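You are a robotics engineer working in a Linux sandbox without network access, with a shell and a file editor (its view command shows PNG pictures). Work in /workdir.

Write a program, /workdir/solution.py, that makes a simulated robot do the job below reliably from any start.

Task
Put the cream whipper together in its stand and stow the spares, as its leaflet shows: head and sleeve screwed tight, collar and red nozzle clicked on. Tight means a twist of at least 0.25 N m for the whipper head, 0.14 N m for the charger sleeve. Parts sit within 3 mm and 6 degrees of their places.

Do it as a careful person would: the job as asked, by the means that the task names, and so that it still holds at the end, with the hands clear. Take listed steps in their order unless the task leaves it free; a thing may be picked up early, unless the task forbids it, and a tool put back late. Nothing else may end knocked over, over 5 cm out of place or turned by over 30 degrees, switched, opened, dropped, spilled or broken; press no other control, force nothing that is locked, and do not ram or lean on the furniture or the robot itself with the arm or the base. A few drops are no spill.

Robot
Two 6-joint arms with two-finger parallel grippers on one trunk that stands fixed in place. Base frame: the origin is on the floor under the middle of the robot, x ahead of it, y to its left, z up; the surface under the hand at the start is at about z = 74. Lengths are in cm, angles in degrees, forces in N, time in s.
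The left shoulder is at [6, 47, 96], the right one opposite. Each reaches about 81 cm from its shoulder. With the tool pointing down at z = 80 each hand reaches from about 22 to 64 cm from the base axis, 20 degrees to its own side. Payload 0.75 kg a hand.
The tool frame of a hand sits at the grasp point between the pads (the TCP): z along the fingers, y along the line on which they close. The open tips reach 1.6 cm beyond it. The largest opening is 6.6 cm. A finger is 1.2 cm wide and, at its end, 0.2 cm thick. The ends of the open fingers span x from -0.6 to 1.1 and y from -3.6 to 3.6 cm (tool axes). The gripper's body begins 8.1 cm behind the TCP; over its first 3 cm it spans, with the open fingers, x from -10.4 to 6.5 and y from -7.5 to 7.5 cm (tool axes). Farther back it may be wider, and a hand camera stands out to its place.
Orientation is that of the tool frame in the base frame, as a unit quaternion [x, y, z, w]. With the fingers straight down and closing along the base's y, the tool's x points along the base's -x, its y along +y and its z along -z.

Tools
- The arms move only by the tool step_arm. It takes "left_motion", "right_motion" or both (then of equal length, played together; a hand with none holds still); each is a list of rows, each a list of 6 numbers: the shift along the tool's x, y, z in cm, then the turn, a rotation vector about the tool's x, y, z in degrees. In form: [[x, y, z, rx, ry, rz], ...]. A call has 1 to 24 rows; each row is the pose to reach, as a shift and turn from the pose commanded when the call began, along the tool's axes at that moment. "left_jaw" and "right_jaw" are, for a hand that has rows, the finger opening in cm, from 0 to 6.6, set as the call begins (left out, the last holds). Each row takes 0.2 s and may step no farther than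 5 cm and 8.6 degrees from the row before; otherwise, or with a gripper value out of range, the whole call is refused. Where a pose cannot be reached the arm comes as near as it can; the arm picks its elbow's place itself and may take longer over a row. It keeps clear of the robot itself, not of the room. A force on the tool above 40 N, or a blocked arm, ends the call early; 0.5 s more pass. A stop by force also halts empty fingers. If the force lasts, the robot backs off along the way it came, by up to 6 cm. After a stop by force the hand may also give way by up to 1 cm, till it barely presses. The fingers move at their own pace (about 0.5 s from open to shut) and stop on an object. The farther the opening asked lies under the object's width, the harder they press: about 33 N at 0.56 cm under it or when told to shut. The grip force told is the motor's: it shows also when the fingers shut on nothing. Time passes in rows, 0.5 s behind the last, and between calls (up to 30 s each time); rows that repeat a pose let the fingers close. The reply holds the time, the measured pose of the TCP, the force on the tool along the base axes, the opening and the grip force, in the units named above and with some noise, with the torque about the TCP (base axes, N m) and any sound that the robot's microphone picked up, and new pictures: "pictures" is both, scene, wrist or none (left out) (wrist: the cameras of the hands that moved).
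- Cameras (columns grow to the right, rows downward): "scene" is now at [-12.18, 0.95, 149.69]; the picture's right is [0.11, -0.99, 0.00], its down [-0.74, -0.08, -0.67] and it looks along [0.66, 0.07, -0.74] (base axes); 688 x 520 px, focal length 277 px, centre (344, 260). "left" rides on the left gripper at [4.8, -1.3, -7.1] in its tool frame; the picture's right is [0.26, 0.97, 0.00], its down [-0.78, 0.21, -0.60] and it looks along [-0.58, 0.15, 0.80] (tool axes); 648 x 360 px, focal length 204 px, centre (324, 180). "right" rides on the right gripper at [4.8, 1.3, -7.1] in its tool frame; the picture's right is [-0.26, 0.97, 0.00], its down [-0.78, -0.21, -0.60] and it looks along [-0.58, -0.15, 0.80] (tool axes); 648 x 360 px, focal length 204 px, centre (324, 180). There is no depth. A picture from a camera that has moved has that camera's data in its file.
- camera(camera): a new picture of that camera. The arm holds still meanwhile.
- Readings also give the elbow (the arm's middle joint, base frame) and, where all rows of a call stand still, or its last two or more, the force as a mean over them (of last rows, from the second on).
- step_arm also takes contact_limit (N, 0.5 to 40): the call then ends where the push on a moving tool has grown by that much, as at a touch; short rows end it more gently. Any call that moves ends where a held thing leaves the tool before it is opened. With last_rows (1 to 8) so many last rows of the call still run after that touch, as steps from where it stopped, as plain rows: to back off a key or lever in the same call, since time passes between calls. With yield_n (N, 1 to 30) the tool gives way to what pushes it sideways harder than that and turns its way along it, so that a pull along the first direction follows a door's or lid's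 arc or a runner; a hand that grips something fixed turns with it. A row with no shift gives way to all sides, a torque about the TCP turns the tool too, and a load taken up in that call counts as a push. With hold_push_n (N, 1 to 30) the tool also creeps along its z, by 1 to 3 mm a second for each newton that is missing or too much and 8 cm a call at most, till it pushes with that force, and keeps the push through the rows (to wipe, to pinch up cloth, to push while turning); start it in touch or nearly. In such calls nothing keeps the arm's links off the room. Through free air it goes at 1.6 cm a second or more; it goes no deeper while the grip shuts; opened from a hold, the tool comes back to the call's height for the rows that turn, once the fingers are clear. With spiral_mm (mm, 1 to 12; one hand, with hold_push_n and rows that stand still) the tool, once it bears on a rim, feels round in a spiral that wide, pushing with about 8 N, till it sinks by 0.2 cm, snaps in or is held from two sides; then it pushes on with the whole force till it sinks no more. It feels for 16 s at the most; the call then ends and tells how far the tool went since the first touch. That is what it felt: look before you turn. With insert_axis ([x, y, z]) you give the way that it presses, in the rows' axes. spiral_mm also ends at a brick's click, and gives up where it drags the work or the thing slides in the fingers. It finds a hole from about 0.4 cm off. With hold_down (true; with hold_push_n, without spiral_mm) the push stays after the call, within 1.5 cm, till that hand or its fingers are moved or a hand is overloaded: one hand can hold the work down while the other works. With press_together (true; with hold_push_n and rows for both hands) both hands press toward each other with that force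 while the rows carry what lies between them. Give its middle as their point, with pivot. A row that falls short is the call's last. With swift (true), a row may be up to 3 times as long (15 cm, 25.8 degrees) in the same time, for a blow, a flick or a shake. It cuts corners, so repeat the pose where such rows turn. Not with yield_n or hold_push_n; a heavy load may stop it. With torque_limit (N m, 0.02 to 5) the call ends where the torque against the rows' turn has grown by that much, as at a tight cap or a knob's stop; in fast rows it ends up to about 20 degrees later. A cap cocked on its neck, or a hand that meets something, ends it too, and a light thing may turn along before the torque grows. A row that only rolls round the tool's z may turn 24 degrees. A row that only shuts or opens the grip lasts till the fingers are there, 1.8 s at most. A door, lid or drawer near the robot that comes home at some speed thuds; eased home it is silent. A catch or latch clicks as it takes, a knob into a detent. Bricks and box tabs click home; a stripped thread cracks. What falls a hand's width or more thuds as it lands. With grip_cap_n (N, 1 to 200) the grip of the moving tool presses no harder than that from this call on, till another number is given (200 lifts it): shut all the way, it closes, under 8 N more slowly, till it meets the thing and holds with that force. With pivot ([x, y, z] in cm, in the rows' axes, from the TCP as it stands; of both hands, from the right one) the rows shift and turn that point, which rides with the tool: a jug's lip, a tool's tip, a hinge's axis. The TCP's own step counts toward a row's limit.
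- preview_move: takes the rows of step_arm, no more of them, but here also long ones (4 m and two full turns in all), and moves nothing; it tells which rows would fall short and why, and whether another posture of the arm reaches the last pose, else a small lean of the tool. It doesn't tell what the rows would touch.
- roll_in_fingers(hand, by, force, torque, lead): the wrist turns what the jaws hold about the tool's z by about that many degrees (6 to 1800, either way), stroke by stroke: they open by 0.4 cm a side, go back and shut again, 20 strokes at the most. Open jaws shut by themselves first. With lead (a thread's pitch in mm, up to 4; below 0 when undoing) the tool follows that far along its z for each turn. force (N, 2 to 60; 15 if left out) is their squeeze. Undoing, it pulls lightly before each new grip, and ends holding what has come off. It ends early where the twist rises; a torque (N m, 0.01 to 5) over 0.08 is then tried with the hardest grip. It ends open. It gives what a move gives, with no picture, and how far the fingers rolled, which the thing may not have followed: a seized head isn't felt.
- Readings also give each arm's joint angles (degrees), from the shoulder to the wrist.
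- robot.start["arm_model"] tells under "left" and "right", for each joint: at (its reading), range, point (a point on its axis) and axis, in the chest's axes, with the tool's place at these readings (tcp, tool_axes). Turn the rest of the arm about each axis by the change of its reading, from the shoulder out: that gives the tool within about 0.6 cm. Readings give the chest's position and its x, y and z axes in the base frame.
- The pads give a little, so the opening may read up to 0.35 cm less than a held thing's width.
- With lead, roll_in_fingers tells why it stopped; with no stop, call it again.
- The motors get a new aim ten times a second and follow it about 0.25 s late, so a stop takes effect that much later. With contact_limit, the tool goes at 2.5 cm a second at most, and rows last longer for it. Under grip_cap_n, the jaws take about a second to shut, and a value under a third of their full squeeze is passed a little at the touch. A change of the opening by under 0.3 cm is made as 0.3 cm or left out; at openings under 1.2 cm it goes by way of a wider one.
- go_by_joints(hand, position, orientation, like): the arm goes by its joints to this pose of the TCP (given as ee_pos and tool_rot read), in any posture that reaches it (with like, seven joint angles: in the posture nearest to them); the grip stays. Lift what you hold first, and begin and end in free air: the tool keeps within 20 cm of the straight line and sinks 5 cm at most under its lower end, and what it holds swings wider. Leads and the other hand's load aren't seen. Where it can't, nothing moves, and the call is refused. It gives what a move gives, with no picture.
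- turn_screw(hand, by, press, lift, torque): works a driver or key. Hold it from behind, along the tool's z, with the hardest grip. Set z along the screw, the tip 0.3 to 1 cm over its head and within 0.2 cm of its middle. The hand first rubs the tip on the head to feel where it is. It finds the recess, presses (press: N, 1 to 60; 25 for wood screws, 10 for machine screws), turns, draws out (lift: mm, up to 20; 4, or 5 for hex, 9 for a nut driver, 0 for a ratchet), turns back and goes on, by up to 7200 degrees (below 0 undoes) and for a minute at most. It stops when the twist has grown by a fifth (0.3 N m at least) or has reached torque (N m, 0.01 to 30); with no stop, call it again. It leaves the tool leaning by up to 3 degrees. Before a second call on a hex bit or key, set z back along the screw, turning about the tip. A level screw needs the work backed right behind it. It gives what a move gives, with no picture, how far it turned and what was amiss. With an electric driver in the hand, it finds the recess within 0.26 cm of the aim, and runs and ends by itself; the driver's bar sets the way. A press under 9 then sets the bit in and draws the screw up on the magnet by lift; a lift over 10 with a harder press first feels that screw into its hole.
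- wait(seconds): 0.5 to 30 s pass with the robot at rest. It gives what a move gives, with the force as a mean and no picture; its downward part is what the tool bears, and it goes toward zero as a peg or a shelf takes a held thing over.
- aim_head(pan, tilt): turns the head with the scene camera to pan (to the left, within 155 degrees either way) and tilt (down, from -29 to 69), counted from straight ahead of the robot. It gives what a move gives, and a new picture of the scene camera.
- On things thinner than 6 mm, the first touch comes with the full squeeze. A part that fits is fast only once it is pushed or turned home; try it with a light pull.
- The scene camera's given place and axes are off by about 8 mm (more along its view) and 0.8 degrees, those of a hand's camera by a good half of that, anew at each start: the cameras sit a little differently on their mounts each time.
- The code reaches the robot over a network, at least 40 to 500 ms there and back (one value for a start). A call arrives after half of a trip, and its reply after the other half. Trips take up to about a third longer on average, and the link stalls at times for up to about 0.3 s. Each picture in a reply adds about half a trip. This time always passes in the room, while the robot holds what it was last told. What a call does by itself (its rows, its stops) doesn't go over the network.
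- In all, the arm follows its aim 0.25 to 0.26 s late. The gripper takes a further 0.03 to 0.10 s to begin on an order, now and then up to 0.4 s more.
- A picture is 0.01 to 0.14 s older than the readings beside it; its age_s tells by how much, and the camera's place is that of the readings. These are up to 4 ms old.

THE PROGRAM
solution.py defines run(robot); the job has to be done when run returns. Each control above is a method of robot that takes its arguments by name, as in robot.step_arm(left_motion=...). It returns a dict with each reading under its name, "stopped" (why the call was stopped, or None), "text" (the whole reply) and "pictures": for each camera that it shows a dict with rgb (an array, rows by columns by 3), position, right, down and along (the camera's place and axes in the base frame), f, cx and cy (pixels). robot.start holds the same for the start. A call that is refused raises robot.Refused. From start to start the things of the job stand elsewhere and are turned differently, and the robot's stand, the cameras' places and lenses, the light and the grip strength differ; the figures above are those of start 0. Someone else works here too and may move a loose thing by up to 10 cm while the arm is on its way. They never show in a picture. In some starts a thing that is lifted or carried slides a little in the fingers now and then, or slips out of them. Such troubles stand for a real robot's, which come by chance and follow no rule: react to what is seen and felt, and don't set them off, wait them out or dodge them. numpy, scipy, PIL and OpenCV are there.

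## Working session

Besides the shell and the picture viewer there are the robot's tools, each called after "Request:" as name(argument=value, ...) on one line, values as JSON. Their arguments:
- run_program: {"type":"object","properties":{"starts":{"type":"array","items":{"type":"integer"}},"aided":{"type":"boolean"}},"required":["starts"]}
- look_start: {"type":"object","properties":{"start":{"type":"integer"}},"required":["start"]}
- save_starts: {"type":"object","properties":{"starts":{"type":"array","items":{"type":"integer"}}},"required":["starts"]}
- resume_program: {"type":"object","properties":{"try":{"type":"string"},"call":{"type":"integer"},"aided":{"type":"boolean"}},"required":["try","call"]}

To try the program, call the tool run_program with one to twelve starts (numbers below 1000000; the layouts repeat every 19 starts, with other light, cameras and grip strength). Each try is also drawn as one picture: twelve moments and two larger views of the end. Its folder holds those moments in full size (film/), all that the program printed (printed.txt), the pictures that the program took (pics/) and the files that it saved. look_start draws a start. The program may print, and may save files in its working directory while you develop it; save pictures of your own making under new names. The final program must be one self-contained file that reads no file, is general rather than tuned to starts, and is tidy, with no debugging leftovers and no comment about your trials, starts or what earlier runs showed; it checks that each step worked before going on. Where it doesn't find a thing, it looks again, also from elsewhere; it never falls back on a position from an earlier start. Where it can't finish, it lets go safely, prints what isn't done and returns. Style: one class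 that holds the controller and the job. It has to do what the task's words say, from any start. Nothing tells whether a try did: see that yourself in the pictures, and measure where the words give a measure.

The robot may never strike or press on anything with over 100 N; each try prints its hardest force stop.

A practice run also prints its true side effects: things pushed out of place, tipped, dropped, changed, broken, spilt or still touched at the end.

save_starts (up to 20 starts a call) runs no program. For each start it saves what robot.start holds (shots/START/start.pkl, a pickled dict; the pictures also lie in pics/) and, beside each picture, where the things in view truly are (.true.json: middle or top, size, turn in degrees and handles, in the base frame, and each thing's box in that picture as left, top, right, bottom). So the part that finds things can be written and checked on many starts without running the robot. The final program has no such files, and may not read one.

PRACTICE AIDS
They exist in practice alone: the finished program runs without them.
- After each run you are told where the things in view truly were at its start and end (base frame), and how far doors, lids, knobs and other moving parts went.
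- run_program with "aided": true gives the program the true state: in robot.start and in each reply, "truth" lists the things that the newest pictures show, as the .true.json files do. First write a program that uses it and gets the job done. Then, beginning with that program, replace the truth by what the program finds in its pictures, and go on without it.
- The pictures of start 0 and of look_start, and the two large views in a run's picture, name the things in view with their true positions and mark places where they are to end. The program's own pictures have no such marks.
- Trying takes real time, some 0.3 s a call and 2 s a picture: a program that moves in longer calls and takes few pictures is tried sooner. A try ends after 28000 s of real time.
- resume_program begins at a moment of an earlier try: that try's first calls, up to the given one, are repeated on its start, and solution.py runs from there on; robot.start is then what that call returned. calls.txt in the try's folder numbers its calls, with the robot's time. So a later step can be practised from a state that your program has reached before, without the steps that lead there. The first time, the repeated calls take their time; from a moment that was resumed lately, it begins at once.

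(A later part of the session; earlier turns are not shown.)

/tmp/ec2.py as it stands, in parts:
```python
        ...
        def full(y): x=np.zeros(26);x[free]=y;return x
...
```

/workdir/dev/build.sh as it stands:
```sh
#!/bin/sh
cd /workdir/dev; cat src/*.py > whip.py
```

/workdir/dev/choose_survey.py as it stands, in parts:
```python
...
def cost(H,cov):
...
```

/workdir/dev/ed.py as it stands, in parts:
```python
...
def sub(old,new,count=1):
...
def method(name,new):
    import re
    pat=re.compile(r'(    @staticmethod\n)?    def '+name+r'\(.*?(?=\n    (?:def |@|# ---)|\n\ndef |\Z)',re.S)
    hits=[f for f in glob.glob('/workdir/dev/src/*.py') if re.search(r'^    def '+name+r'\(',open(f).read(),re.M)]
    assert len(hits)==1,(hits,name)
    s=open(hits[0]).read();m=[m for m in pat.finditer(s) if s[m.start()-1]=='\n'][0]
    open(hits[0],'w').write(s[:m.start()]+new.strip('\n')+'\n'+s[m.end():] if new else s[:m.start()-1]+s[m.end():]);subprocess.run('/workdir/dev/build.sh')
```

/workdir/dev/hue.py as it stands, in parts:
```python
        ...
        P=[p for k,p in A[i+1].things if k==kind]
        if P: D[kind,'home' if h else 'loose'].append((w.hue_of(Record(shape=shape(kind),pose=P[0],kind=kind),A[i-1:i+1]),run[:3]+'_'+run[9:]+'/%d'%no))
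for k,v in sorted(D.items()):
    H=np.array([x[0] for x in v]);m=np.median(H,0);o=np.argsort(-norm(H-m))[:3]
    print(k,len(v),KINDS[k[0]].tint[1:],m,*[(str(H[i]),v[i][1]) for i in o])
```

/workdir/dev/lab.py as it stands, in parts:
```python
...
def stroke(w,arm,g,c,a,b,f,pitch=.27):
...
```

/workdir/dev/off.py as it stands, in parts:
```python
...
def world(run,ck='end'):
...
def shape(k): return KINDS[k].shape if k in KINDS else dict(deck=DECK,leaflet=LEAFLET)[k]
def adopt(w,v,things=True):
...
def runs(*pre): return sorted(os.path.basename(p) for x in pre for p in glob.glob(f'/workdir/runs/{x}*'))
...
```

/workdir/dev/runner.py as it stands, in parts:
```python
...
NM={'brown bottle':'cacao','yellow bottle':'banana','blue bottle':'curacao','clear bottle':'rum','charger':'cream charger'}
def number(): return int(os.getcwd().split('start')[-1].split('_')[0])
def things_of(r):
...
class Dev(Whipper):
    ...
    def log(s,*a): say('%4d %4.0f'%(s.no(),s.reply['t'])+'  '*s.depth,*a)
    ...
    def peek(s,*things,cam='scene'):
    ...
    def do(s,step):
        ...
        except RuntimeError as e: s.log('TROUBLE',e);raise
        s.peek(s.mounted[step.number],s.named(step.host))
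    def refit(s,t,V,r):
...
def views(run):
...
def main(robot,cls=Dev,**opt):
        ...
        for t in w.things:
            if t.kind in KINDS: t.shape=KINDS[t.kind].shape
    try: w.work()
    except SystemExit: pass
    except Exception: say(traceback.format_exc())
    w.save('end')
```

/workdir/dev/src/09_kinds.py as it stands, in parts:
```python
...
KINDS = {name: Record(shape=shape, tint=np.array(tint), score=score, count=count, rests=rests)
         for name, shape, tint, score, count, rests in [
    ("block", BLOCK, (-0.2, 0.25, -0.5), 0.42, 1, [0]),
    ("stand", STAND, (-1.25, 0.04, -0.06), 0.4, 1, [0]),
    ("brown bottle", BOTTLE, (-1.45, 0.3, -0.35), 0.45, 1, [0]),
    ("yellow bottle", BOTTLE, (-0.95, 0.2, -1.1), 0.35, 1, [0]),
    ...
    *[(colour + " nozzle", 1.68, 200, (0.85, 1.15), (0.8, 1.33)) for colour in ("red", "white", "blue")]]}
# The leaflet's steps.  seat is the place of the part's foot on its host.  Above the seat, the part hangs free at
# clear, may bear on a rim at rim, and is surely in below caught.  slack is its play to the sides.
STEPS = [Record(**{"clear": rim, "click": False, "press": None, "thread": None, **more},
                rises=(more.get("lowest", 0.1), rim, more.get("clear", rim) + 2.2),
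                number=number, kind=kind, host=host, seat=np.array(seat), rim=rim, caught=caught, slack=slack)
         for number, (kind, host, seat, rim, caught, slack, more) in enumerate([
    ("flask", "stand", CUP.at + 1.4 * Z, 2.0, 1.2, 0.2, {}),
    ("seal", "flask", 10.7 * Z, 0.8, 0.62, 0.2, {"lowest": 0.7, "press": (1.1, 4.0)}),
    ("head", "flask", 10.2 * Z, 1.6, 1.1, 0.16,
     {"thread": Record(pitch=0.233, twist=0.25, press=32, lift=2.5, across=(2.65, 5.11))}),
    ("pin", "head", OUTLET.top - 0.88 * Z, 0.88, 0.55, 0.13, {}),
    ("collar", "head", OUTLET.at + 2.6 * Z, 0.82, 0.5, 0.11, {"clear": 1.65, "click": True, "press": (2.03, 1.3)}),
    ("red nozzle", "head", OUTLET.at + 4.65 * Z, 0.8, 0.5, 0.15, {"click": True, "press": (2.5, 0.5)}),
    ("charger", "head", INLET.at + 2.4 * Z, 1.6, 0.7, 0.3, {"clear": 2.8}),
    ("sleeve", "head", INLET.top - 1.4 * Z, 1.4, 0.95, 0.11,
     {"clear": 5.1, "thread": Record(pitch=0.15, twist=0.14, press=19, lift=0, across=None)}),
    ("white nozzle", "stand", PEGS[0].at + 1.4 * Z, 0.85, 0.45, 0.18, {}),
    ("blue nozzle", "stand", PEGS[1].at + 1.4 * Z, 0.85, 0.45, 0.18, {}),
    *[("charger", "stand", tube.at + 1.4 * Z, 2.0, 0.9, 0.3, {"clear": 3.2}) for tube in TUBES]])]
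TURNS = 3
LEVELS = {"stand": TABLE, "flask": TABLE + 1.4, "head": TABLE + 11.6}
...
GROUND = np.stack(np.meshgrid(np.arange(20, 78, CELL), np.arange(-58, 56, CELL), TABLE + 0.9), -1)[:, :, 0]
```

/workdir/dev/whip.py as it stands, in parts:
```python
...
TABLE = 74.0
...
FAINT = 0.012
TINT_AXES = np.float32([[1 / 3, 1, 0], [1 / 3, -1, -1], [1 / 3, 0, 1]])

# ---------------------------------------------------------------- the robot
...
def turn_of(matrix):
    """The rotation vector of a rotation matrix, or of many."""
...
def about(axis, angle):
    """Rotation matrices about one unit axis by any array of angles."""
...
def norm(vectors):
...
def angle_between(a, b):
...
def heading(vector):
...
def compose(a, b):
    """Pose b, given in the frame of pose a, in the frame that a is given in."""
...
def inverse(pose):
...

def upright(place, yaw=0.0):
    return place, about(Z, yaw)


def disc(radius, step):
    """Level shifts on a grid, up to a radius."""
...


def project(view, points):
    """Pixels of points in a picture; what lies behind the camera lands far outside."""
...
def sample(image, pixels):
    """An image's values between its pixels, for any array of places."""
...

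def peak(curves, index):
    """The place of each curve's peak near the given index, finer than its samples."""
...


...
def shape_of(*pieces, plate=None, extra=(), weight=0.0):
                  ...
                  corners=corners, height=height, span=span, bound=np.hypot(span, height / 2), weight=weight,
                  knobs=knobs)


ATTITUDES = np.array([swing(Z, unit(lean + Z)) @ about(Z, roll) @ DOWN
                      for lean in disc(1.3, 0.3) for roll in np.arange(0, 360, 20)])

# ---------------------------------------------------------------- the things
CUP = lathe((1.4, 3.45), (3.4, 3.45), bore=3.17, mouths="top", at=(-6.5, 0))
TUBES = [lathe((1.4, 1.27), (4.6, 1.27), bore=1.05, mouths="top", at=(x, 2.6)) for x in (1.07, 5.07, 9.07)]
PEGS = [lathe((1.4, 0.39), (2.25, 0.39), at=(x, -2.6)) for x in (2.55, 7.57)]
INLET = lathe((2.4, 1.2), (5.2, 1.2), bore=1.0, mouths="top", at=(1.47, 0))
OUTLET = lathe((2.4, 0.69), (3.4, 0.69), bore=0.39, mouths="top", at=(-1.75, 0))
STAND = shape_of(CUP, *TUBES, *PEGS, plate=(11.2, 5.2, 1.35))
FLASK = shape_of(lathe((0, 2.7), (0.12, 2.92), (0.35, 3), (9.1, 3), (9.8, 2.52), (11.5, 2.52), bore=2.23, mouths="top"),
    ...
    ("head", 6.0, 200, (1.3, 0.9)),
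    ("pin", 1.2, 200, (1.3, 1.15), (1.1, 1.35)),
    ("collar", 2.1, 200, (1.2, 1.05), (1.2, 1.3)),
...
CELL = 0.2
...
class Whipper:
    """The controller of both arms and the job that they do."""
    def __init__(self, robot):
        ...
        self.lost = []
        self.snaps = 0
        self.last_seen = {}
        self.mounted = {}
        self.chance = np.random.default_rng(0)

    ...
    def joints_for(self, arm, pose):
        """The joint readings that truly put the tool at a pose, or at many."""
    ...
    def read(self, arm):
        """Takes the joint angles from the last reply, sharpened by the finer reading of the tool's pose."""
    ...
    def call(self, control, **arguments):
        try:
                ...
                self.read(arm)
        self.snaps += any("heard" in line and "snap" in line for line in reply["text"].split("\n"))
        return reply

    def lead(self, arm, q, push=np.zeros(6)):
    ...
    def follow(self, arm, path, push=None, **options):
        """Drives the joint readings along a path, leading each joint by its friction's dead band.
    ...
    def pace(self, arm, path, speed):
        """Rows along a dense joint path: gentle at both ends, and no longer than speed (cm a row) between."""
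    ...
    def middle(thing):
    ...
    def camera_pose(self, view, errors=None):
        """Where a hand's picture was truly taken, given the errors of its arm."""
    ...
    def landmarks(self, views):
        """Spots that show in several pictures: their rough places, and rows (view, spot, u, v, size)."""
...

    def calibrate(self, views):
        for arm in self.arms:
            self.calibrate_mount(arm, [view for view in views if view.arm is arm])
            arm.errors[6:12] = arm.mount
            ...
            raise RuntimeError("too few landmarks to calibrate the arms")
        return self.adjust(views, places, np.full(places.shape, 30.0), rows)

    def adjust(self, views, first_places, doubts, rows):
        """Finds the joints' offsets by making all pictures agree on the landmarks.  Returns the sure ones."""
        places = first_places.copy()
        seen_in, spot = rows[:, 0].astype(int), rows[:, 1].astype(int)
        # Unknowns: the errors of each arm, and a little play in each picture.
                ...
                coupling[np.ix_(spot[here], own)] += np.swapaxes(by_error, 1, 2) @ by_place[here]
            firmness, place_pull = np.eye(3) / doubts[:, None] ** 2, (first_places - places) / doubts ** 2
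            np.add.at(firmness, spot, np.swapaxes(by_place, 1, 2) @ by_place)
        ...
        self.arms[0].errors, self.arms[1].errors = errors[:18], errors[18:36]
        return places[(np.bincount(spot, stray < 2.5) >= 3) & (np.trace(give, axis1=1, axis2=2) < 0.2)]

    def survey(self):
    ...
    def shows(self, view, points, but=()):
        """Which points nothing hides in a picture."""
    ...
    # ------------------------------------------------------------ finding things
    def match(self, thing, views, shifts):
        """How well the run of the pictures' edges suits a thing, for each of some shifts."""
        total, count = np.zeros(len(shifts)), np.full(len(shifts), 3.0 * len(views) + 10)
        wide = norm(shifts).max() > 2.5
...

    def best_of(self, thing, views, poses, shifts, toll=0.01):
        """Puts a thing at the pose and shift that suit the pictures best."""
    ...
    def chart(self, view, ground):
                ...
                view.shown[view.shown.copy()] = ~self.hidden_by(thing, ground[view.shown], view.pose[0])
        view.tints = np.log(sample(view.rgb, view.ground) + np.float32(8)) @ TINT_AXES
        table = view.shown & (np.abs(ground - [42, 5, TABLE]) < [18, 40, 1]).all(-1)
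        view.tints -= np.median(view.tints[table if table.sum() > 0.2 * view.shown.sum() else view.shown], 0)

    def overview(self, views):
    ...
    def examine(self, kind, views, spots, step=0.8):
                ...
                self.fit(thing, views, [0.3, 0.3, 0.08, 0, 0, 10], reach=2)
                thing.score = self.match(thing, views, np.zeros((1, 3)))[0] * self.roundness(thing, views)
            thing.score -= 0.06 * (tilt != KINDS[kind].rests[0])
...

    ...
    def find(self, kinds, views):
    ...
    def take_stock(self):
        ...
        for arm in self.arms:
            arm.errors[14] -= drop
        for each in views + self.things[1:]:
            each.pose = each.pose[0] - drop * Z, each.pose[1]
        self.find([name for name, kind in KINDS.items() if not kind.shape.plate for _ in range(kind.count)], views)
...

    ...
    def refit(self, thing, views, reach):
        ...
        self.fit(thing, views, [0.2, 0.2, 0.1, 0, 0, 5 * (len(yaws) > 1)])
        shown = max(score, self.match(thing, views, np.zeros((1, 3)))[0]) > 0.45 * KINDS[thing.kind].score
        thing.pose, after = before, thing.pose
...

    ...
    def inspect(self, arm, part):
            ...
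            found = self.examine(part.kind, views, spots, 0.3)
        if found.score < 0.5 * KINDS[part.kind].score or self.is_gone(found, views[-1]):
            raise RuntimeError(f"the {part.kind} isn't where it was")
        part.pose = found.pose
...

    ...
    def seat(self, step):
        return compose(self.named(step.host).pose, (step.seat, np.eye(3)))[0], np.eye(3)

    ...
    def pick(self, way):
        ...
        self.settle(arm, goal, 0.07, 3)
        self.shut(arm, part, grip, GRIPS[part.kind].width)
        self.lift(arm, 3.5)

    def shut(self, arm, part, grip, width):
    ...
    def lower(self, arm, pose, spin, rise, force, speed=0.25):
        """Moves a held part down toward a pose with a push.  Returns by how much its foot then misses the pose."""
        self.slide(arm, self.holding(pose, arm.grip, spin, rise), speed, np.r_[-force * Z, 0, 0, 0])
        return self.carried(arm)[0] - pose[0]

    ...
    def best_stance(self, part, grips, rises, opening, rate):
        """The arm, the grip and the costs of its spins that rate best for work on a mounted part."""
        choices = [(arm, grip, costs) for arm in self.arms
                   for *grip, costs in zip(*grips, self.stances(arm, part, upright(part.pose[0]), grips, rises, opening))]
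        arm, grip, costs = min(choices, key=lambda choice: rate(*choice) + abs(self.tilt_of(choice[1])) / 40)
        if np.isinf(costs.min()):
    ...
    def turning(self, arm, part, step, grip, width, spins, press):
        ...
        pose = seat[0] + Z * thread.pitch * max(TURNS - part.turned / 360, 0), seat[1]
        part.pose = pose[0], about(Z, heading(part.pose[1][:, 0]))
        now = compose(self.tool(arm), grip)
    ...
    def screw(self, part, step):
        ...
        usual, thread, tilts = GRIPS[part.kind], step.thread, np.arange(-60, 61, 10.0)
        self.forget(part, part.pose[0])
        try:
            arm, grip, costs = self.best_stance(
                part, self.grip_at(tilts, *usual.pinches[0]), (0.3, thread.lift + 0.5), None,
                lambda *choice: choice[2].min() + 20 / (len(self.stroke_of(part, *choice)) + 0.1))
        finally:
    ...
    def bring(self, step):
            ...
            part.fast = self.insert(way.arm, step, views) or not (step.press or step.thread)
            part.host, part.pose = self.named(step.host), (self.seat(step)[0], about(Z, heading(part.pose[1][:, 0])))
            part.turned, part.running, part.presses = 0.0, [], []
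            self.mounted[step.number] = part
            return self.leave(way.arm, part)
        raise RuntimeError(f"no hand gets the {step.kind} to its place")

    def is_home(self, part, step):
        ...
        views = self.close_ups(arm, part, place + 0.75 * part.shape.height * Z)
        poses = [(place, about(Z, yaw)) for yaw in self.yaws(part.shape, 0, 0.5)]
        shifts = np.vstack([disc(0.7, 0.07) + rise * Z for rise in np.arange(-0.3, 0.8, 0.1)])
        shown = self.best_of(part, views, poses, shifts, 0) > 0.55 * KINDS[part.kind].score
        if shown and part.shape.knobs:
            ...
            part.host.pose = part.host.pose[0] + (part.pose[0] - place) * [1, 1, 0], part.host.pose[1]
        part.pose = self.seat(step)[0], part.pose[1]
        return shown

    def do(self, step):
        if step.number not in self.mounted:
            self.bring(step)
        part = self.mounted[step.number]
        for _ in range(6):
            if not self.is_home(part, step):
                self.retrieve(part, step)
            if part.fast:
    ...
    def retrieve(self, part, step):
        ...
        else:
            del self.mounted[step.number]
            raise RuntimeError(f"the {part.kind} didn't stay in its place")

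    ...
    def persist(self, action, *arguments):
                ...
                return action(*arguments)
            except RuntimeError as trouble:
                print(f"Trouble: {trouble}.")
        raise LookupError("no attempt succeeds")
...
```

```bash
cd /workdir && dev/lg 036_start50 155 156; cat > /tmp/e.py <<'E'
from ed import *
method('hue_of','''
    @staticmethod
    def is_off_colour(part, views):
        """Whether what is taken for the pin or a nozzle, whose outlines other things share, has the wrong hue."""
        if part.kind != "pin" and "nozzle" not in part.kind:
            return False
        spots = compose(part.pose, upright(disc(0.4, 0.1) + 1.3 * Z))[0]
        colours = np.vstack([sample(view.rgb, project(view, spots)) for view in views])
        hue, wanted = np.median(np.log(colours + 8.0) @ TINT_AXES, 0)[1:], KINDS[part.kind].tint[1:]
        return norm(hue - 1.3 * wanted) > 0.4 + 0.4 * norm(wanted)
''')
sub('''        if found.score < 0.5 * KINDS[part.kind].score or self.is_gone(found, views[-1]):
''','''        if found.score < 0.5 * KINDS[part.kind].score or self.is_gone(found, views[-1]) or self.is_off_colour(found, views):
''')
sub('''        part.pose = self.seat(step)[0], part.pose[1]
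        return shown
''','''        part.pose = self.seat(step)[0], part.pose[1]
        return shown and not self.is_off_colour(part, views)
''')
sub('("pin", 1.2, 200, (1.3, 1.15), (1.1, 1.35)),','("pin", 1.2, 200, (1.48, 1.15), (1.1, 1.35)),')
sub('''        self.snaps += any("heard" in line and "snap" in line for line in reply["text"].split("\\n"))
''','''        sounds = "".join(line for line in reply["text"].split("\\n") if "heard" in line)
        self.snaps += "snap" in sounds
        self.thud |= "thud" in sounds
''')
sub('''        self.snaps = 0
''','''        self.snaps = 0
        self.thud = False
''')
sub('''        self.shut(arm, part, grip, GRIPS[part.kind].width)
''','''        self.shut(arm, part, grip, GRIPS[part.kind].width)
        self.thud = False
''')
sub('''            if not self.is_home(part, step):
''','''            if not self.is_home(part, step) or self.thud:
''')
sub('''        self.forget(part, part.pose[0])
        try:
            self.search(part.kind)
''','''        self.forget(part, part.pose[0])
        self.thud = False
        try:
            self.search(part.kind)
''')
E
./py /tmp/e.py; python3 - <<'E'
s=open('/workdir/dev/hue.py').read()
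s=s.replace("D=coll","""def hue(part,views):
    spots = compose(part.pose,(disc(0.4, 0.1) + 1.3 * Z,np.eye(3)))[0]
    return np.median(np.log(np.vstack([sample(view.rgb, project(view, spots)) for view in views])+8.)@TINT_AXES,0)[1:]
D=coll""").replace('w.hue_of','hue').replace("o=np.argsort(-norm(H-m))[:3]","W=KINDS[k[0]].tint[1:];d=norm(H-1.3*W)/(.4+.4*norm(W));o=np.argsort(-d)[:4]").replace("(str(H[i]),v[i][1])","'%.2f %s'%(d[i],v[i][1])")
open('/workdir/dev/hue.py','w').write(s)
E
./py dev/hue.py 036 037 038 039 040
```

```text
 155 373 = inspected pin [30.19 -24.11 74.56] yaw 70 tilt 90 t-b [0.31 0.31 0.24] yaw -95 tilt 180
 155 373 = 0.00 leaflet [66.05 4.69 87.54] yaw -178 tilt 60 t-b [2.25 -0.09 -0.24] yaw -88 tilt 0
 155 373 = 0.00 leaflet [67.35 -60.86 87.46] yaw -180 tilt 60 t-b [0.95 65.46 -0.16] yaw -88 tilt 0
 155 373 = 0.47 block [38.28 -17.33 75.99] yaw 5 tilt 0 t-b [0.22 -0.07 0.01] yaw -85 tilt 0
 155 373 = 0.39 stand [50.55 11.53 76.31] yaw -92 tilt 0 t-b [0.25 -0.13 -0.01] yaw -92 tilt 0
 155 373 = 0.43 brown bottle [43.79 -30.92 82.02] yaw 0 tilt 0 t-b [0.21 -0.08 -0.02] yaw -90 tilt 0
 155 373 = 0.46 yellow bottle [52.79 -39.40 82.07] yaw 0 tilt 0 t-b [0.21 -0.10 -0.07] yaw -90 tilt 0
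 155 373 = 0.41 blue bottle [43.88 -39.39 82.05] yaw 0 tilt 0 t-b [0.12 -0.11 -0.05] yaw -90 tilt 0
 155 373 = 0.56 jigger [33.80 -39.48 77.74] yaw 0 tilt 0 t-b [0.20 -0.02 -0.04] yaw -90 tilt 0
 155 373 = 0.61 flask [51.08 31.89 79.74] yaw 0 tilt 0 t-b [0.22 -0.19 -0.04] yaw 6 tilt 0
 155 373 = 0.54 head [37.47 31.55 76.56] yaw 141 tilt 0 t-b [0.31 -0.03 0.04] yaw 141 tilt 0
 155 373 = 0.70 seal [40.25 20.90 74.55] yaw -0 tilt 0 t-b [0.25 -0.10 -0.05] yaw -103 tilt 0
 155 373 = 0.49 red nozzle [28.38 30.62 74.69] yaw 139 tilt 105 t-b [0.29 -0.10 0.06] yaw 139 tilt 105
 155 373 = 0.61 blue nozzle [38.56 8.25 75.27] yaw -0 tilt 0 t-b [0.24 -0.05 0.02] yaw 3 tilt 0
 155 373 = 0.27 clear bottle [52.81 -30.92 82.16] yaw 0 tilt 0 t-b [0.19 -0.08 -0.16] yaw -90 tilt 0
 155 373 = 0.51 sleeve [60.41 -25.91 75.59] yaw 169 tilt 90 t-b [0.29 -0.09 -0.09] yaw 169 tilt 90
 155 373 = 0.64 charger [34.88 -1.67 77.26] yaw -0 tilt 0 t-b [0.22 -0.03 -0.06] yaw 101 tilt 0
 155 373 = 0.50 charger [29.72 -10.43 77.27] yaw -0 tilt 0 t-b [0.18 -0.07 -0.07] yaw -149 tilt 0
 155 373 = 0.47 charger [30.08 -25.33 77.28] yaw -0 tilt 0 t-b [0.22 -0.07 -0.08] yaw 54 tilt 0
 155 373 = 0.30 collar [49.45 -6.30 74.97] yaw -114 tilt 90 t-b [0.25 -0.10 0.03] yaw -93 tilt 90
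 155 373 = 0.41 charger [42.81 -25.41 77.27] yaw 0 tilt 0 t-b [0.19 -0.09 -0.07] yaw -68 tilt 0
 155 373 = 0.24 white nozzle [54.90 -10.25 75.36] yaw 0 tilt 0 t-b [0.20 -0.05 -0.07] yaw 42 tilt 0
 155 373 = 0.26 pin [30.19 -24.11 74.56] yaw 70 tilt 90 t-b [0.31 0.31 0.24] yaw -95 tilt 180
('blue nozzle', 'home') 21 [-0.40  0.50] [-0.53  0.46] 0.44 037_62/644 0.40 040_61/821 0.40 036_48/780 0.38 040_73/736
('blue nozzle', 'loose') 23 [-0.40  0.50] [-0.49  0.45] 0.51 036_45/735 0.49 037_62/615 0.47 038_53/689 0.45 039_58/742
('collar', 'home') 23 [ 0.00  0.00] [ 0.06 -0.17] 0.72 036_52/357 0.65 039_86/390 0.63 040_61/477 0.56 037_63/390
('collar', 'loose') 36 [ 0.00  0.00] [ 0.10 -0.22] 1.13 036_45/391 1.03 036_52/326 0.91 037_62/331 0.85 038_51/73
('pin', 'home') 24 [ 0.25 -0.80] [ 0.31 -1.35] 1.07 040_70/391 1.02 036_48/316 0.90 040_78/363 0.87 036_45/385
('pin', 'loose') 45 [ 0.25 -0.80] [ 0.33 -1.44] 0.88 038_85/293 0.85 037_66/334 0.85 039_60/366 0.82 036_45/356
('red nozzle', 'home') 23 [ 1.05 -0.20] [ 1.53 -0.49] 0.57 039_58/462 0.57 036_52/393 0.53 037_63/425 0.49 036_50/643
('red nozzle', 'loose') 30 [ 1.05 -0.20] [ 1.55 -0.43] 0.55 037_56/454 0.52 036_52/362 0.51 039_57/478 0.51 037_56/433
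('white nozzle', 'home') 22 [ 0.00  0.00] [ 0.12 -0.30] 1.64 040_78/848 1.03 040_61/784 0.99 036_48/745 0.98 036_52/588
('white nozzle', 'loose') 41 [ 0.00  0.00] [ 0.10 -0.20] 1.82 040_78/822 1.67 040_78/643 1.63 040_78/647 0.95 039_58/707
```

```bash
cd /workdir && cat > /tmp/e.py <<'E'
from ed import *
method('is_off_colour','''
    @staticmethod
    def is_off_colour(part, views):
        """Whether what is taken for the pin or a nozzle, whose outlines other things share, has the wrong hue."""
        kinds = ["pin", "red nozzle", "white nozzle", "blue nozzle"]
        spots = compose(part.pose, upright(disc(0.4, 0.1) + 1.3 * Z))[0]
        tint = np.median([tint_of(sample(view.rgb, project(view, spots))) - view.arm.cast for view in views], (0, 1))
        return part.kind in kinds and part.kind != min(kinds, key=lambda kind: norm((tint - KINDS[kind].tint)[1:]))
''')
sub('''def peak(curves, index):''','''def tint_of(colours):
    """How bright, how red and how blue colours are, as logarithms."""
    return np.log(colours + np.float32(8)) @ np.float32([[1 / 3, 1, 0], [1 / 3, -1, -1], [1 / 3, 0, 1]])


def peak(curves, index):''')
sub('''TINT_AXES = np.float32([[1 / 3, 1, 0], [1 / 3, -1, -1], [1 / 3, 0, 1]])
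''','')
sub('view.tints = np.log(sample(view.rgb, view.ground) + np.float32(8)) @ TINT_AXES','view.tints = tint_of(sample(view.rgb, view.ground))')
sub('''        view.tints -= np.median(view.tints[table if table.sum() > 0.2 * view.shown.sum() else view.shown], 0)
''','''        view.cast = np.median(view.tints[table if table.sum() > 0.2 * view.shown.sum() else view.shown], 0)
        view.tints -= view.cast
''')
sub('''            arm.errors[14] -= drop
''','''            arm.errors[14] -= drop
            arm.cast = np.median([view.cast for view in views if view.arm is arm], 0)
''')
E
./py /tmp/e.py; cat > dev/hue.py <<'E'
from off import *
import collections,re
D=collections.defaultdict(list)
for run in runs(*sys.argv[1:]):
    w=world(run);A=[v for v in views(run) if v.arm];w.things=w.things[:3]
    for v in A[:20]: adopt(w,v,False);v.pose=w.camera_pose(v);w.chart(v,GROUND[::4,::4])
    for a in w.arms: a.cast=np.median([v.cast for v in A[:20] if v.arm is a],0)
    for l in open(f'/workdir/runs/{run}/dbg.txt'):
        m=re.search(r'= inspected (pin|\w+ nozzle) ',l);h=re.search(r'is_home (pin|\w+ nozzle) .*->',l)
        if not(m or h): continue
        no=int(l.split()[0]);i=max(i for i,v in enumerate(A) if v.no<=no);kind=(m or h)[1]
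        if i+1>=len(A): continue
        P=[p for k,p in A[i+1].things if k==kind]
        if P:
            spots=compose(P[0],(disc(0.4, 0.1) + 1.3 * Z,np.eye(3)))[0]
            t=np.median([tint_of(sample(v.rgb, project(v, spots))) - w.arms[v.arm.side>0].cast for v in A[i-1:i+1]], (0, 1))
            d={k:norm((t-KINDS[k].tint)[1:]) for k in ("pin", "red nozzle", "white nozzle", "blue nozzle")};own=d.pop(kind)
            D[kind,'home' if h else 'loose'].append((min(d.values())-own,run[:3]+'_'+run[9:]+'/%d'%no))
for k,v in sorted(D.items()): print(k,len(v),*['%.2f %s'%x for x in sorted(v)[:5]])
E
./py dev/hue.py 036 037 038 039 040
```

```text
('blue nozzle', 'home') 21 0.60 038_85/661 0.61 036_48/780 0.61 039_86/776 0.62 037_62/644 0.62 038_74/897
('blue nozzle', 'loose') 23 0.60 036_45/735 0.61 037_69/719 0.62 039_57/721 0.63 039_86/703 0.63 038_85/633
('pin', 'home') 24 -0.60 040_70/391 0.53 037_62/325 0.71 039_60/396 0.77 036_48/316 0.77 038_53/387
('pin', 'loose') 45 0.53 040_80/388 0.67 040_61/414 0.72 037_69/92 0.75 038_82/368 0.76 038_85/293
('red nozzle', 'home') 23 0.77 040_73/473 0.79 039_58/462 0.80 037_69/483 0.80 038_53/462 0.82 036_50/643
('red nozzle', 'loose') 30 0.79 036_48/363 0.80 039_58/434 0.80 037_56/454 0.82 039_57/478 0.83 040_80/461
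('white nozzle', 'home') 22 -0.63 040_78/848 0.38 040_61/784 0.41 039_86/698 0.41 036_48/745 0.42 036_52/588
('white nozzle', 'loose') 41 -0.64 040_78/643 -0.64 040_78/647 -0.64 040_78/822 0.40 040_73/665 0.41 040_68/86
```

```bash
cd /workdir && cat > dev/home.py <<'E'
"""is_home scores with the part absent (seat views) and present"""
from off import *
import collections,re
D=collections.defaultdict(list)
for run in runs(*sys.argv[1:]):
    w=world(run);A=[v for v in views(run) if v.arm];step=None
    for l in open(f'/workdir/runs/{run}/dbg.txt'):
        m=re.search(r'CHECKPOINT (\d+)',l)
        if m: step=STEPS[int(m[1])];done=set()
        tag='absent' if re.search(r' pick cost.*stop None',l) else 'there' if re.search(r'is_home .*->',l) else None
        if not tag or tag in done: continue
        done.add(tag);no=int(l.split()[0]);i=max(i for i,v in enumerate(A) if v.no<=no)
        V=[adopt(w,v) for v in A[i-1:i+1]];place=w.seat(step)[0]
        w.things=[t for t in w.things if not(t.kind==step.kind and norm(t.pose[0]-place)<1)]
        part=Record(kind=step.kind,shape=shape(step.kind),host=w.named(step.host),pose=w.seat(step));w.things.append(part)
        w.close_ups=lambda *a,**k:V;w.is_off_colour=lambda *a:False;S=[]
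        w.best_of=lambda *a:S.append(Whipper.best_of(w,*a)) or S[-1]
        w.is_home(part,step);D[min(step.number,10),step.kind,tag].append(S[0]/KINDS[step.kind].score)
for k,v in sorted(D.items()): print(k,len(v),np.sort(v)[-4:] if k[2]=='absent' else np.sort(v)[:4])
E
./py dev/home.py 037 038 039 040
```

```text
(0, 'flask', 'absent') 23 [ 0.25  0.26  0.29  0.35]
(0, 'flask', 'there') 22 [ 1.09  1.10  1.11  1.14]
(1, 'seal', 'absent') 22 [ 0.77  0.77  0.77  0.80]
(1, 'seal', 'there') 22 [ 0.98  1.10  1.11  1.11]
(2, 'head', 'absent') 22 [ 0.36  0.38  0.38  0.38]
(2, 'head', 'there') 21 [ 1.10  1.14  1.16  1.18]
(3, 'pin', 'absent') 19 [ 1.15  1.16  1.18  1.44]
(3, 'pin', 'there') 19 [ 1.16  1.41  1.49  1.54]
(4, 'collar', 'absent') 19 [ 0.43  0.49  0.49  0.53]
(4, 'collar', 'there') 18 [ 0.84  0.88  0.91  0.96]
(5, 'red nozzle', 'absent') 18 [ 0.53  0.54  0.56  0.57]
(5, 'red nozzle', 'there') 18 [ 1.03  1.04  1.05  1.06]
(6, 'charger', 'absent') 18 [ 0.33  0.39  0.41  0.52]
(6, 'charger', 'there') 18 [ 0.84  0.86  0.89  0.92]
(7, 'sleeve', 'absent') 18 [ 0.43  0.45  0.45  0.46]
(7, 'sleeve', 'there') 18 [ 1.05  1.06  1.09  1.12]
(8, 'white nozzle', 'absent') 17 [ 0.56  0.58  0.59  0.63]
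(8, 'white nozzle', 'there') 17 [ 0.96  1.10  1.17  1.21]
(9, 'blue nozzle', 'absent') 16 [ 0.35  0.36  0.37  0.45]
(9, 'blue nozzle', 'there') 16 [ 0.78  0.79  0.81  0.81]
(10, 'charger', 'absent') 48 [ 0.32  0.32  0.42  0.49]
(10, 'charger', 'there') 48 [ 0.71  0.72  0.73  0.74]
```

```bash
cd /workdir && cat > /tmp/e.py <<'E'
from ed import *
s=open('/workdir/dev/src/09_kinds.py').read()
a=s.index("# The leaflet's steps.");b=s.index("TURNS = 3")
s=s[:a]+'''# The leaflet's steps.
STEPS = [
    step_of("flask", "stand", CUP.at + 1.4 * Z, rim=2.0, caught=1.2, slack=0.2, score=0.4),
    step_of("seal", "flask", 10.7 * Z, rim=0.8, caught=0.62, slack=0.2, score=0.62, lowest=0.7, press=(1.1, 4.0)),
    step_of("head", "flask", 10.2 * Z, rim=1.6, caught=1.1, slack=0.16, score=0.4,
            thread=Record(pitch=0.233, twist=0.25, press=32, lift=2.5, across=(2.65, 5.11))),
    step_of("pin", "head", OUTLET.top - 0.88 * Z, rim=0.88, caught=0.55, slack=0.13, score=0.3),
    step_of("collar", "head", OUTLET.at + 2.6 * Z, rim=0.82, caught=0.5, slack=0.11, score=0.23, clear=1.65,
            click=True, press=(2.03, 1.3)),
    step_of("red nozzle", "head", OUTLET.at + 4.65 * Z, rim=0.8, caught=0.5, slack=0.15, score=0.35,
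            click=True, press=(2.5, 0.5)),
    step_of("charger", "head", INLET.at + 2.4 * Z, rim=1.6, caught=0.7, slack=0.3, score=0.35, clear=2.8),
    step_of("sleeve", "head", INLET.top - 1.4 * Z, rim=1.4, caught=0.95, slack=0.11, score=0.4, clear=5.1,
            thread=Record(pitch=0.15, twist=0.14, press=19, lift=0, across=None)),
    step_of("white nozzle", "stand", PEGS[0].at + 1.4 * Z, rim=0.85, caught=0.45, slack=0.18, score=0.29),
    step_of("blue nozzle", "stand", PEGS[1].at + 1.4 * Z, rim=0.85, caught=0.45, slack=0.18, score=0.29),
    *[step_of("charger", "stand", tube.at + 1.4 * Z, rim=2.0, caught=0.9, slack=0.3, score=0.31, clear=3.2)
      for tube in TUBES]]
'''+s[b:]
open('/workdir/dev/src/09_kinds.py','w').write(s)
sub('''                  knobs=knobs)

''','''                  knobs=knobs)


def step_of(kind, host, seat, rim, caught, slack, score, clear=None, lowest=0.1, click=False, press=None, thread=None):
    """A step of the leaflet.  seat is the place of the part's foot on its host.

    Above the seat, the part hangs free at clear, may bear on a rim at rim, and is surely in below caught; the hand
    needs room down to lowest.  slack is the part's play to the sides, and score how well its edges match once it is in.
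    press is the height and the opening at which the fingertips can press it home."""
    return Record(kind=kind, host=host, seat=seat, rim=rim, caught=caught, slack=slack, score=score, clear=clear or rim,
                  rises=(lowest, rim, (clear or rim) + 2.2), click=click, press=press, thread=thread)

''')
sub('shifts, 0) > 0.55 * KINDS[part.kind].score','shifts, 0) > step.score')
sub('''        self.mounted = {}
''','')
sub('''            self.mounted[step.number] = part
            return self.leave(way.arm, part)
''','''            self.leave(way.arm, part)
            return part
''')
sub('part.turned, part.running, part.presses = 0.0, [], []','part.step, part.turned, part.running, part.presses = step, 0.0, [], []')
sub('''        if step.number not in self.mounted:
            self.bring(step)
        part = self.mounted[step.number]
''','''        part = next((thing for thing in self.things if thing.host and thing.step is step), None) or self.bring(step)
''')
sub('''            del self.mounted[step.number]
''','')
s=open('/workdir/dev/runner.py').read()
s=s.replace("def number():","for i,st in enumerate(STEPS): st.number=i\ndef number():").replace("s.peek(s.mounted[step.number],","s.peek(next(t for t in s.things if t.host and t.step is step),")
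s=s.replace("            if t.kind in KINDS: t.shape=KINDS[t.kind].shape\n","            if t.kind in KINDS: t.shape=KINDS[t.kind].shape\n            if t.host: t.step=min((x for x in STEPS if x.kind==t.kind),key=lambda x:norm(w.seat(x)[0]-t.pose[0]))\n        for a in w.arms: a.cast=getattr(a,'cast',np.array([0,.1,-.22]))\n")
open('/workdir/dev/runner.py','w').write(s)
E
./py /tmp/e.py; cat > /tmp/t.py <<'E'
from off import *
import time
w=world('040_start68');A=[v for v in views('040_start68') if v.no>450 and v.arm]
for grow in (1,25):
  def ov(V):
    o=Whipper.overview(w,V);o.table=cv2.dilate(o.table,np.ones((grow,grow),np.uint8));return o
  w.overview=ov
  for i in (0,4,8):
    V=[adopt(w,v) for v in A[i:i+4]];t=time.time();f=w.find(['collar'],V);o=ov(V);g=norm(GROUND-[42.3,52.5,74.9]).argmin();g=np.unravel_index(g,GROUND.shape[:2])
    print(grow,i,[(w.middle(x),round(x.score,2)) for x in f],'%.0fs'%(time.time()-t),o.table[g],o.trust[g],o.edge[g],o.tint[g])
E
./py /tmp/t.py
```

```text
1 0 [] 0s 0 0.4444444444444444 0.7111846 [-0.73  0.11 -0.14]
1 4 [] 0s 0 1.0 0.38104928 [-0.54  0.05 -0.05]
1 8 [] 1s 0 0.0 0.8 [ 9.00  9.00  9.00]
25 0 [(array([ 42.09,  52.63,  74.97]), np.float64(0.36))] 1s 0 0.0 0.8 [ 9.00  9.00  9.00]
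25 4 [(array([ 42.09,  52.80,  74.92]), np.float64(0.35))] 1s 1 0.0 0.8 [ 9.00  9.00  9.00]
25 8 [] 1s 0 0.0 0.8 [ 9.00  9.00  9.00]Traceback (most recent call last):
  File "/tmp/e.py", line 24, in <module>
    sub('''                  knobs=knobs)
    ~~~^^^^^^^^^^^^^^^^^^^^^^^^^^^^^^^^^^
    
    
    ...<11 lines>...
    
    
    ''')
    ^^^^
  File "/workdir/dev/ed.py", line 4, in sub
    assert len(hits)==1,(len(hits),old)
           ^^^^^^^^^^^^
AssertionError: (0, '                  knobs=knobs)\n\n')
```

```bash
cd /workdir && python3 - <<'E'
s=open('/tmp/e.py').read()
s="from ed import *\n"+s[s.index("sub('''                  knobs=knobs)"):]
s=s.replace("""sub('''                  knobs=knobs)

''',""","""sub('''                  knobs=knobs)
''',""").replace("thread=thread)\n\n''')","thread=thread)\n''')")
s+='''
sub("""    def overview(self, views):
        \\"\\"\\"The table from above: the tint that most pictures show, and how near an edge is in every one of them.\\"\\"\\"
""","""    def overview(self, views, brink=0.0):
        \\"\\"\\"The table from above: the tint that most pictures show, and how near an edge is in every one of them.

        The table is taken to reach beyond its edges by a brink.\\"\\"\\"
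""")
sub("""        return Record(views=views, tint=tint, edge=edge, bare=bare, trust""","""        table = cv2.dilate(table, np.ones([int(2 * brink / CELL) + 1] * 2, np.uint8))
        return Record(views=views, tint=tint, edge=edge, trust""")
sub("def find(self, kinds, views):","def find(self, kinds, views, brink=0.0):")
sub("overview = self.overview(views)","overview = self.overview(views, brink)")
sub("for thing in self.find([kind], views):","for thing in self.find([kind], views, brink=2.4):")
'''
open('/tmp/e.py','w').write(s)
E
./py /tmp/e.py; grep -n "\.bare\|\.number\|mounted\[" dev/whip.py; cat > /tmp/t.py <<'E'
from off import *
import time
for run,no,kind in (('040_start68',450,'collar'),('040_start78',659,'white nozzle'),('040_start78',659,'pin')):
  w=world(run);A=[v for v in views(run) if v.no>no and v.arm and 'search' in v.why and 'inspect' not in v.why][:64]
  for br in (0,2.4):
    t=time.time();R=[]
    for i in range(0,len(A),4):
      V=[adopt(w,v) for v in A[i:i+4]];R+=[(i//4,np.round(w.middle(x)[:2]).tolist(),round(float(x.score),2)) for x in w.find([kind],V,br)]
    print(kind,br,R,'%.0fs'%(time.time()-t))
E
./py /tmp/t.py
```

```text
collar 0 [] 10s
collar 2.4 [(0, [42.0, 53.0], 0.36), (1, [42.0, 53.0], 0.35), (3, [42.0, 53.0], 0.41), (4, [42.0, 53.0], 0.45), (5, [51.0, 27.0], 0.21), (8, [47.0, 11.0], 0.19)] 14s
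white nozzle 0 [(1, [63.0, -27.0], 0.23), (2, [63.0, -27.0], 0.29), (7, [63.0, -27.0], 0.45)] 8s
white nozzle 2.4 [(1, [63.0, -26.0], 0.21), (2, [63.0, -27.0], 0.29), (7, [63.0, -27.0], 0.45)] 12s
pin 0 [] 7s
pin 2.4 [] 8s
```

```bash
cd /workdir && cat > /tmp/e.py <<'E'
from ed import *
sub('''            self.search(part.kind)
''','''            self.search(part.kind, part.pose[0][2] + part.shape.height - TABLE)
''')
sub('''            except RuntimeError as trouble:
''','''            except (RuntimeError, ValueError) as trouble:
''')
sub('''    def calibrate(self, views):
''','''    def calibrate(self, views):
        """Finds where the hands and their cameras truly are, against what the motors read."""
''')
sub('return self.adjust(views, places, np.full(places.shape, 30.0), rows)','self.adjust(views, places, rows)')
sub('''    def adjust(self, views, first_places, doubts, rows):
        """Finds the joints' offsets by making all pictures agree on the landmarks.  Returns the sure ones."""
        places = first_places.copy()
''','''    def adjust(self, views, first_places, rows):
        """Finds the arms' errors by making all pictures agree on the landmarks."""
        places, tether = first_places.copy(), 30.0 ** -2
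''')
sub('firmness, place_pull = np.eye(3) / doubts[:, None] ** 2, (first_places - places) / doubts ** 2','firmness, place_pull = np.tile(tether * np.eye(3), (len(places), 1, 1)), tether * (first_places - places)')
sub('''        return places[(np.bincount(spot, stray < 2.5) >= 3) & (np.trace(give, axis1=1, axis2=2) < 0.2)]
''','')
E
./py /tmp/e.py; awk 'length>120{print FNR": "$0}' dev/whip.py; python3 -m pyflakes dev/whip.py 2>&1 | head
```

```text
422:             rows = [[*shift, *turn_of(rotation)] for shift, rotation in (compose(inverse(arm.aim), each) for each in chunk)]
1014:         return overview.trust / (1 + norm((overview.tint - wanted) / ([0.35, 0.15, 0.15] + 0.3 * norm(wanted[1:]))) ** 4)
1029:         return spot - rotation[:, 2] * [1, 1, 0] * shape.height / 2 - Z * (shape.rims[:, 0] @ rotation[2]).min(), rotation
1065:         """1 where most pictures show edges of all directions at a small thing, less where it is just a straight edge."""
1215:         """Takes a close look at things of a kind that the survey showed poorly, and notes where a missing one may be."""
1235:         """Looks for loose parts that are missing, or that pictures have missed in passing.  Tells whether any was gone."""
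1315:         """For each picture of an end of the sleeve, how well it suits: the mouth is unevenly lit, the closed end evenly."""
1319:             if angle_between(view.pose[0] - face[0], way * sleeve.pose[1][:, 2]) < 68 and self.shows(view, face, [sleeve]).all():
1333:         if found.score < 0.5 * KINDS[part.kind].score or self.is_gone(found, views[-1]) or self.is_off_colour(found, views):
1522:             slid = all(self.match(part, [each], np.zeros((1, 3)))[0] > 1.1 * score + 0.05 for each, score in zip(views, kept))
1579:         """Lowers a held part bit by bit until it bears on something or is in.  Returns by how much it misses its aim."""
1619:                    for *grip, costs in zip(*grips, self.stances(arm, part, upright(part.pose[0]), grips, rises, opening))]
1626:         """Presses a part with the lower corners of both fingertips, across earlier presses.  Tells whether it is home."""
1667:             path, push = self.joints_for(arm, self.holding(level, grip, np.linspace(start, end, 9))), np.r_[-press * Z, 0, 0, 0]
1697:         """Turns a threaded part on in small steps.  Tells whether the twist rose enough above that of running freely."""
1702:             tight = gains[-1] > wanted + 0.07 and gains[-2] > wanted or np.median(gains[-9:]) > wanted and len(gains) > 9
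1736:         tight = bool(hold) and self.tighten(arm, part, step, *hold, np.arange(first, min(stroke[-1], first - 30) - 1, -5))
1801:         """Looks for a part that doesn't show in its seat.  If it lies nowhere else, it is taken to be there after all."""
1850:             print(f"Stopping, because {reason}. Not done: {', '.join(f'{step.kind} on {step.host}' for step in steps)}.")
python3.13: No module named pyflakes
```

```bash
cd /workdir && cat > /tmp/e.py <<'E'
from ed import *
sub('''            rows = [[*shift, *turn_of(rotation)] for shift, rotation in (compose(inverse(arm.aim), each) for each in chunk)]
            reply = self.call("step_arm", **{arm.name + "_motion": np.array(rows).tolist()}, **options)
''','''            moves = [compose(inverse(arm.aim), pose) for pose in chunk]
            rows = [np.r_[shift, turn_of(rotation)].tolist() for shift, rotation in moves]
            reply = self.call("step_arm", **{arm.name + "_motion": rows}, **options)
''')
sub('''        return overview.trust / (1 + norm((overview.tint - wanted) / ([0.35, 0.15, 0.15] + 0.3 * norm(wanted[1:]))) ** 4)
''','''        tolerance = [0.35, 0.15, 0.15] + 0.3 * norm(wanted[1:])
        return overview.trust / (1 + norm((overview.tint - wanted) / tolerance) ** 4)
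''')
sub('''        return spot - rotation[:, 2] * [1, 1, 0] * shape.height / 2 - Z * (shape.rims[:, 0] @ rotation[2]).min(), rotation
''','''        lowest = (shape.rims[:, 0] @ rotation[2]).min()
        return spot - rotation[:, 2] * [1, 1, 0] * shape.height / 2 - lowest * Z, rotation
''')
sub('1 where most pictures show edges of all directions at a small thing, less where it is just a straight edge.','1 where most pictures show edges of all directions at a small thing, less for a mere straight edge.')
sub('Takes a close look at things of a kind that the survey showed poorly, and notes where a missing one may be.','Looks closely at things of a kind that the survey showed poorly, and notes where a missing one may be.')
sub('Looks for loose parts that are missing, or that pictures have missed in passing.  Tells whether any was gone.','Looks for loose parts that are missing, or that a picture has missed.  Tells whether any was gone.')
sub('For each picture of an end of the sleeve, how well it suits: the mouth is unevenly lit, the closed end evenly.','How well each picture of an end of the sleeve suits it: the mouth is unevenly lit, the other end evenly.')
sub('''            if angle_between(view.pose[0] - face[0], way * sleeve.pose[1][:, 2]) < 68 and self.shows(view, face, [sleeve]).all():
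''','''            facing = angle_between(view.pose[0] - face[0], way * sleeve.pose[1][:, 2]) < 68
            if facing and self.shows(view, face, [sleeve]).all():
''')
sub('''        if found.score < 0.5 * KINDS[part.kind].score or self.is_gone(found, views[-1]) or self.is_off_colour(found, views):
''','''        faint = found.score < 0.5 * KINDS[part.kind].score
        if faint or self.is_gone(found, views[-1]) or self.is_off_colour(found, views):
''')
sub('''    def match(self, thing, views, shifts):
        """How well the run of the pictures' edges suits a thing, for each of some shifts."""
''','''    def score_of(self, thing, views):
        return self.match(thing, views, np.zeros((1, 3)))[0]

    def match(self, thing, views, shifts):
        """How well the run of the pictures' edges suits a thing, for each of some shifts."""
''')
sub('self.match(part, [each], np.zeros((1, 3)))[0]','self.score_of(part, [each])')
sub('thing.score = self.match(thing, views, np.zeros((1, 3)))[0] *','thing.score = self.score_of(thing, views) *')
sub('max(score, self.match(thing, views, np.zeros((1, 3)))[0])','max(score, self.score_of(thing, views))')
sub('Lowers a held part bit by bit until it bears on something or is in.  Returns by how much it misses its aim.','Lowers a held part bit by bit until it bears on something or is in.  Returns how far it is off its aim.')
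sub('''        choices = [(arm, grip, costs) for arm in self.arms
                   for *grip, costs in zip(*grips, self.stances(arm, part, upright(part.pose[0]), grips, rises, opening))]
''','''        pose = upright(part.pose[0])
        choices = [(arm, grip, costs) for arm in self.arms
                   for *grip, costs in zip(*grips, self.stances(arm, part, pose, grips, rises, opening))]
''')
sub("Presses a part with the lower corners of both fingertips, across earlier presses.  Tells whether it is home.","Presses a part with both fingertips' lower corners, across earlier presses.  Tells whether it is home.")
sub('''            path, push = self.joints_for(arm, self.holding(level, grip, np.linspace(start, end, 9))), np.r_[-press * Z, 0, 0, 0]
            if not self.follow(arm, np.vstack([path[[0] * 4 * any(push != arm.push)], self.pace(arm, path, 2)]), push):
''','''            path = self.joints_for(arm, self.holding(level, grip, np.linspace(start, end, 9)))
            pause = np.tile(path[0], (4 * any(downward(press) != arm.push), 1))
            if not self.follow(arm, np.vstack([pause, self.pace(arm, path, 2)]), downward(press)):
''')
sub('np.r_[-force * Z, 0, 0, 0]','downward(force)',2)
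sub('''def disc(radius, step):''','''def downward(force):
    """A push straight down, as a force and a torque."""
    return np.r_[-force * Z, 0, 0, 0]


def disc(radius, step):''')
sub('Turns a threaded part on in small steps.  Tells whether the twist rose enough above that of running freely.','Turns a threaded part on in small steps.  Tells whether the twist rose enough above its running twist.')
sub('''            tight = gains[-1] > wanted + 0.07 and gains[-2] > wanted or np.median(gains[-9:]) > wanted and len(gains) > 9
''','''            steady = len(gains) > 9 and np.median(gains[-9:]) > wanted
            tight = steady or (gains[-1] > wanted + 0.07 and gains[-2] > wanted)
''')
sub('''        tight = bool(hold) and self.tighten(arm, part, step, *hold, np.arange(first, min(stroke[-1], first - 30) - 1, -5))
''','''        last = min(stroke[-1], first - 30)
        tight = bool(hold) and self.tighten(arm, part, step, *hold, np.arange(first, last - 1, -5))
''')
sub("Looks for a part that doesn't show in its seat.  If it lies nowhere else, it is taken to be there after all.","Looks for a part that may have left its seat.  If it lies nowhere else, it is there after all.")
sub('''            print(f"Stopping, because {reason}. Not done: {', '.join(f'{step.kind} on {step.host}' for step in steps)}.")
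''','''            undone = ", ".join(f"{step.kind} on {step.host}" for step in steps)
            print(f"Stopping, because {reason}. Not done: {undone}.")
''')
sub('''def upright(place, yaw=0.0):
''','''def upright(place, yaw=0.0):
    """The pose of something that stands at a place."""
''')
sub('poses = [(place, about(Z, yaw)) for yaw','poses = [upright(place, yaw) for yaw')
sub('part.pose = pose[0], about(Z, heading(part.pose[1][:, 0]))','part.pose = upright(pose[0], heading(part.pose[1][:, 0]))')
sub('(self.seat(step)[0], about(Z, heading(part.pose[1][:, 0])))','upright(self.seat(step)[0], heading(part.pose[1][:, 0]))')
sub('return compose(self.named(step.host).pose, (step.seat, np.eye(3)))[0], np.eye(3)','return upright(compose(self.named(step.host).pose, upright(step.seat))[0])')
E
./py /tmp/e.py; awk 'length>120{print FNR": "$0}' dev/whip.py; cat > solution.py <<'E'
import sys;sys.path.insert(0,'/workdir/dev')
from runner import *
def run(robot): main(robot)
E
./py -c "import whip,runner" 2>&1 | tail -3; cp -r dev/src dev/src_040
```

```text
(no output)
```

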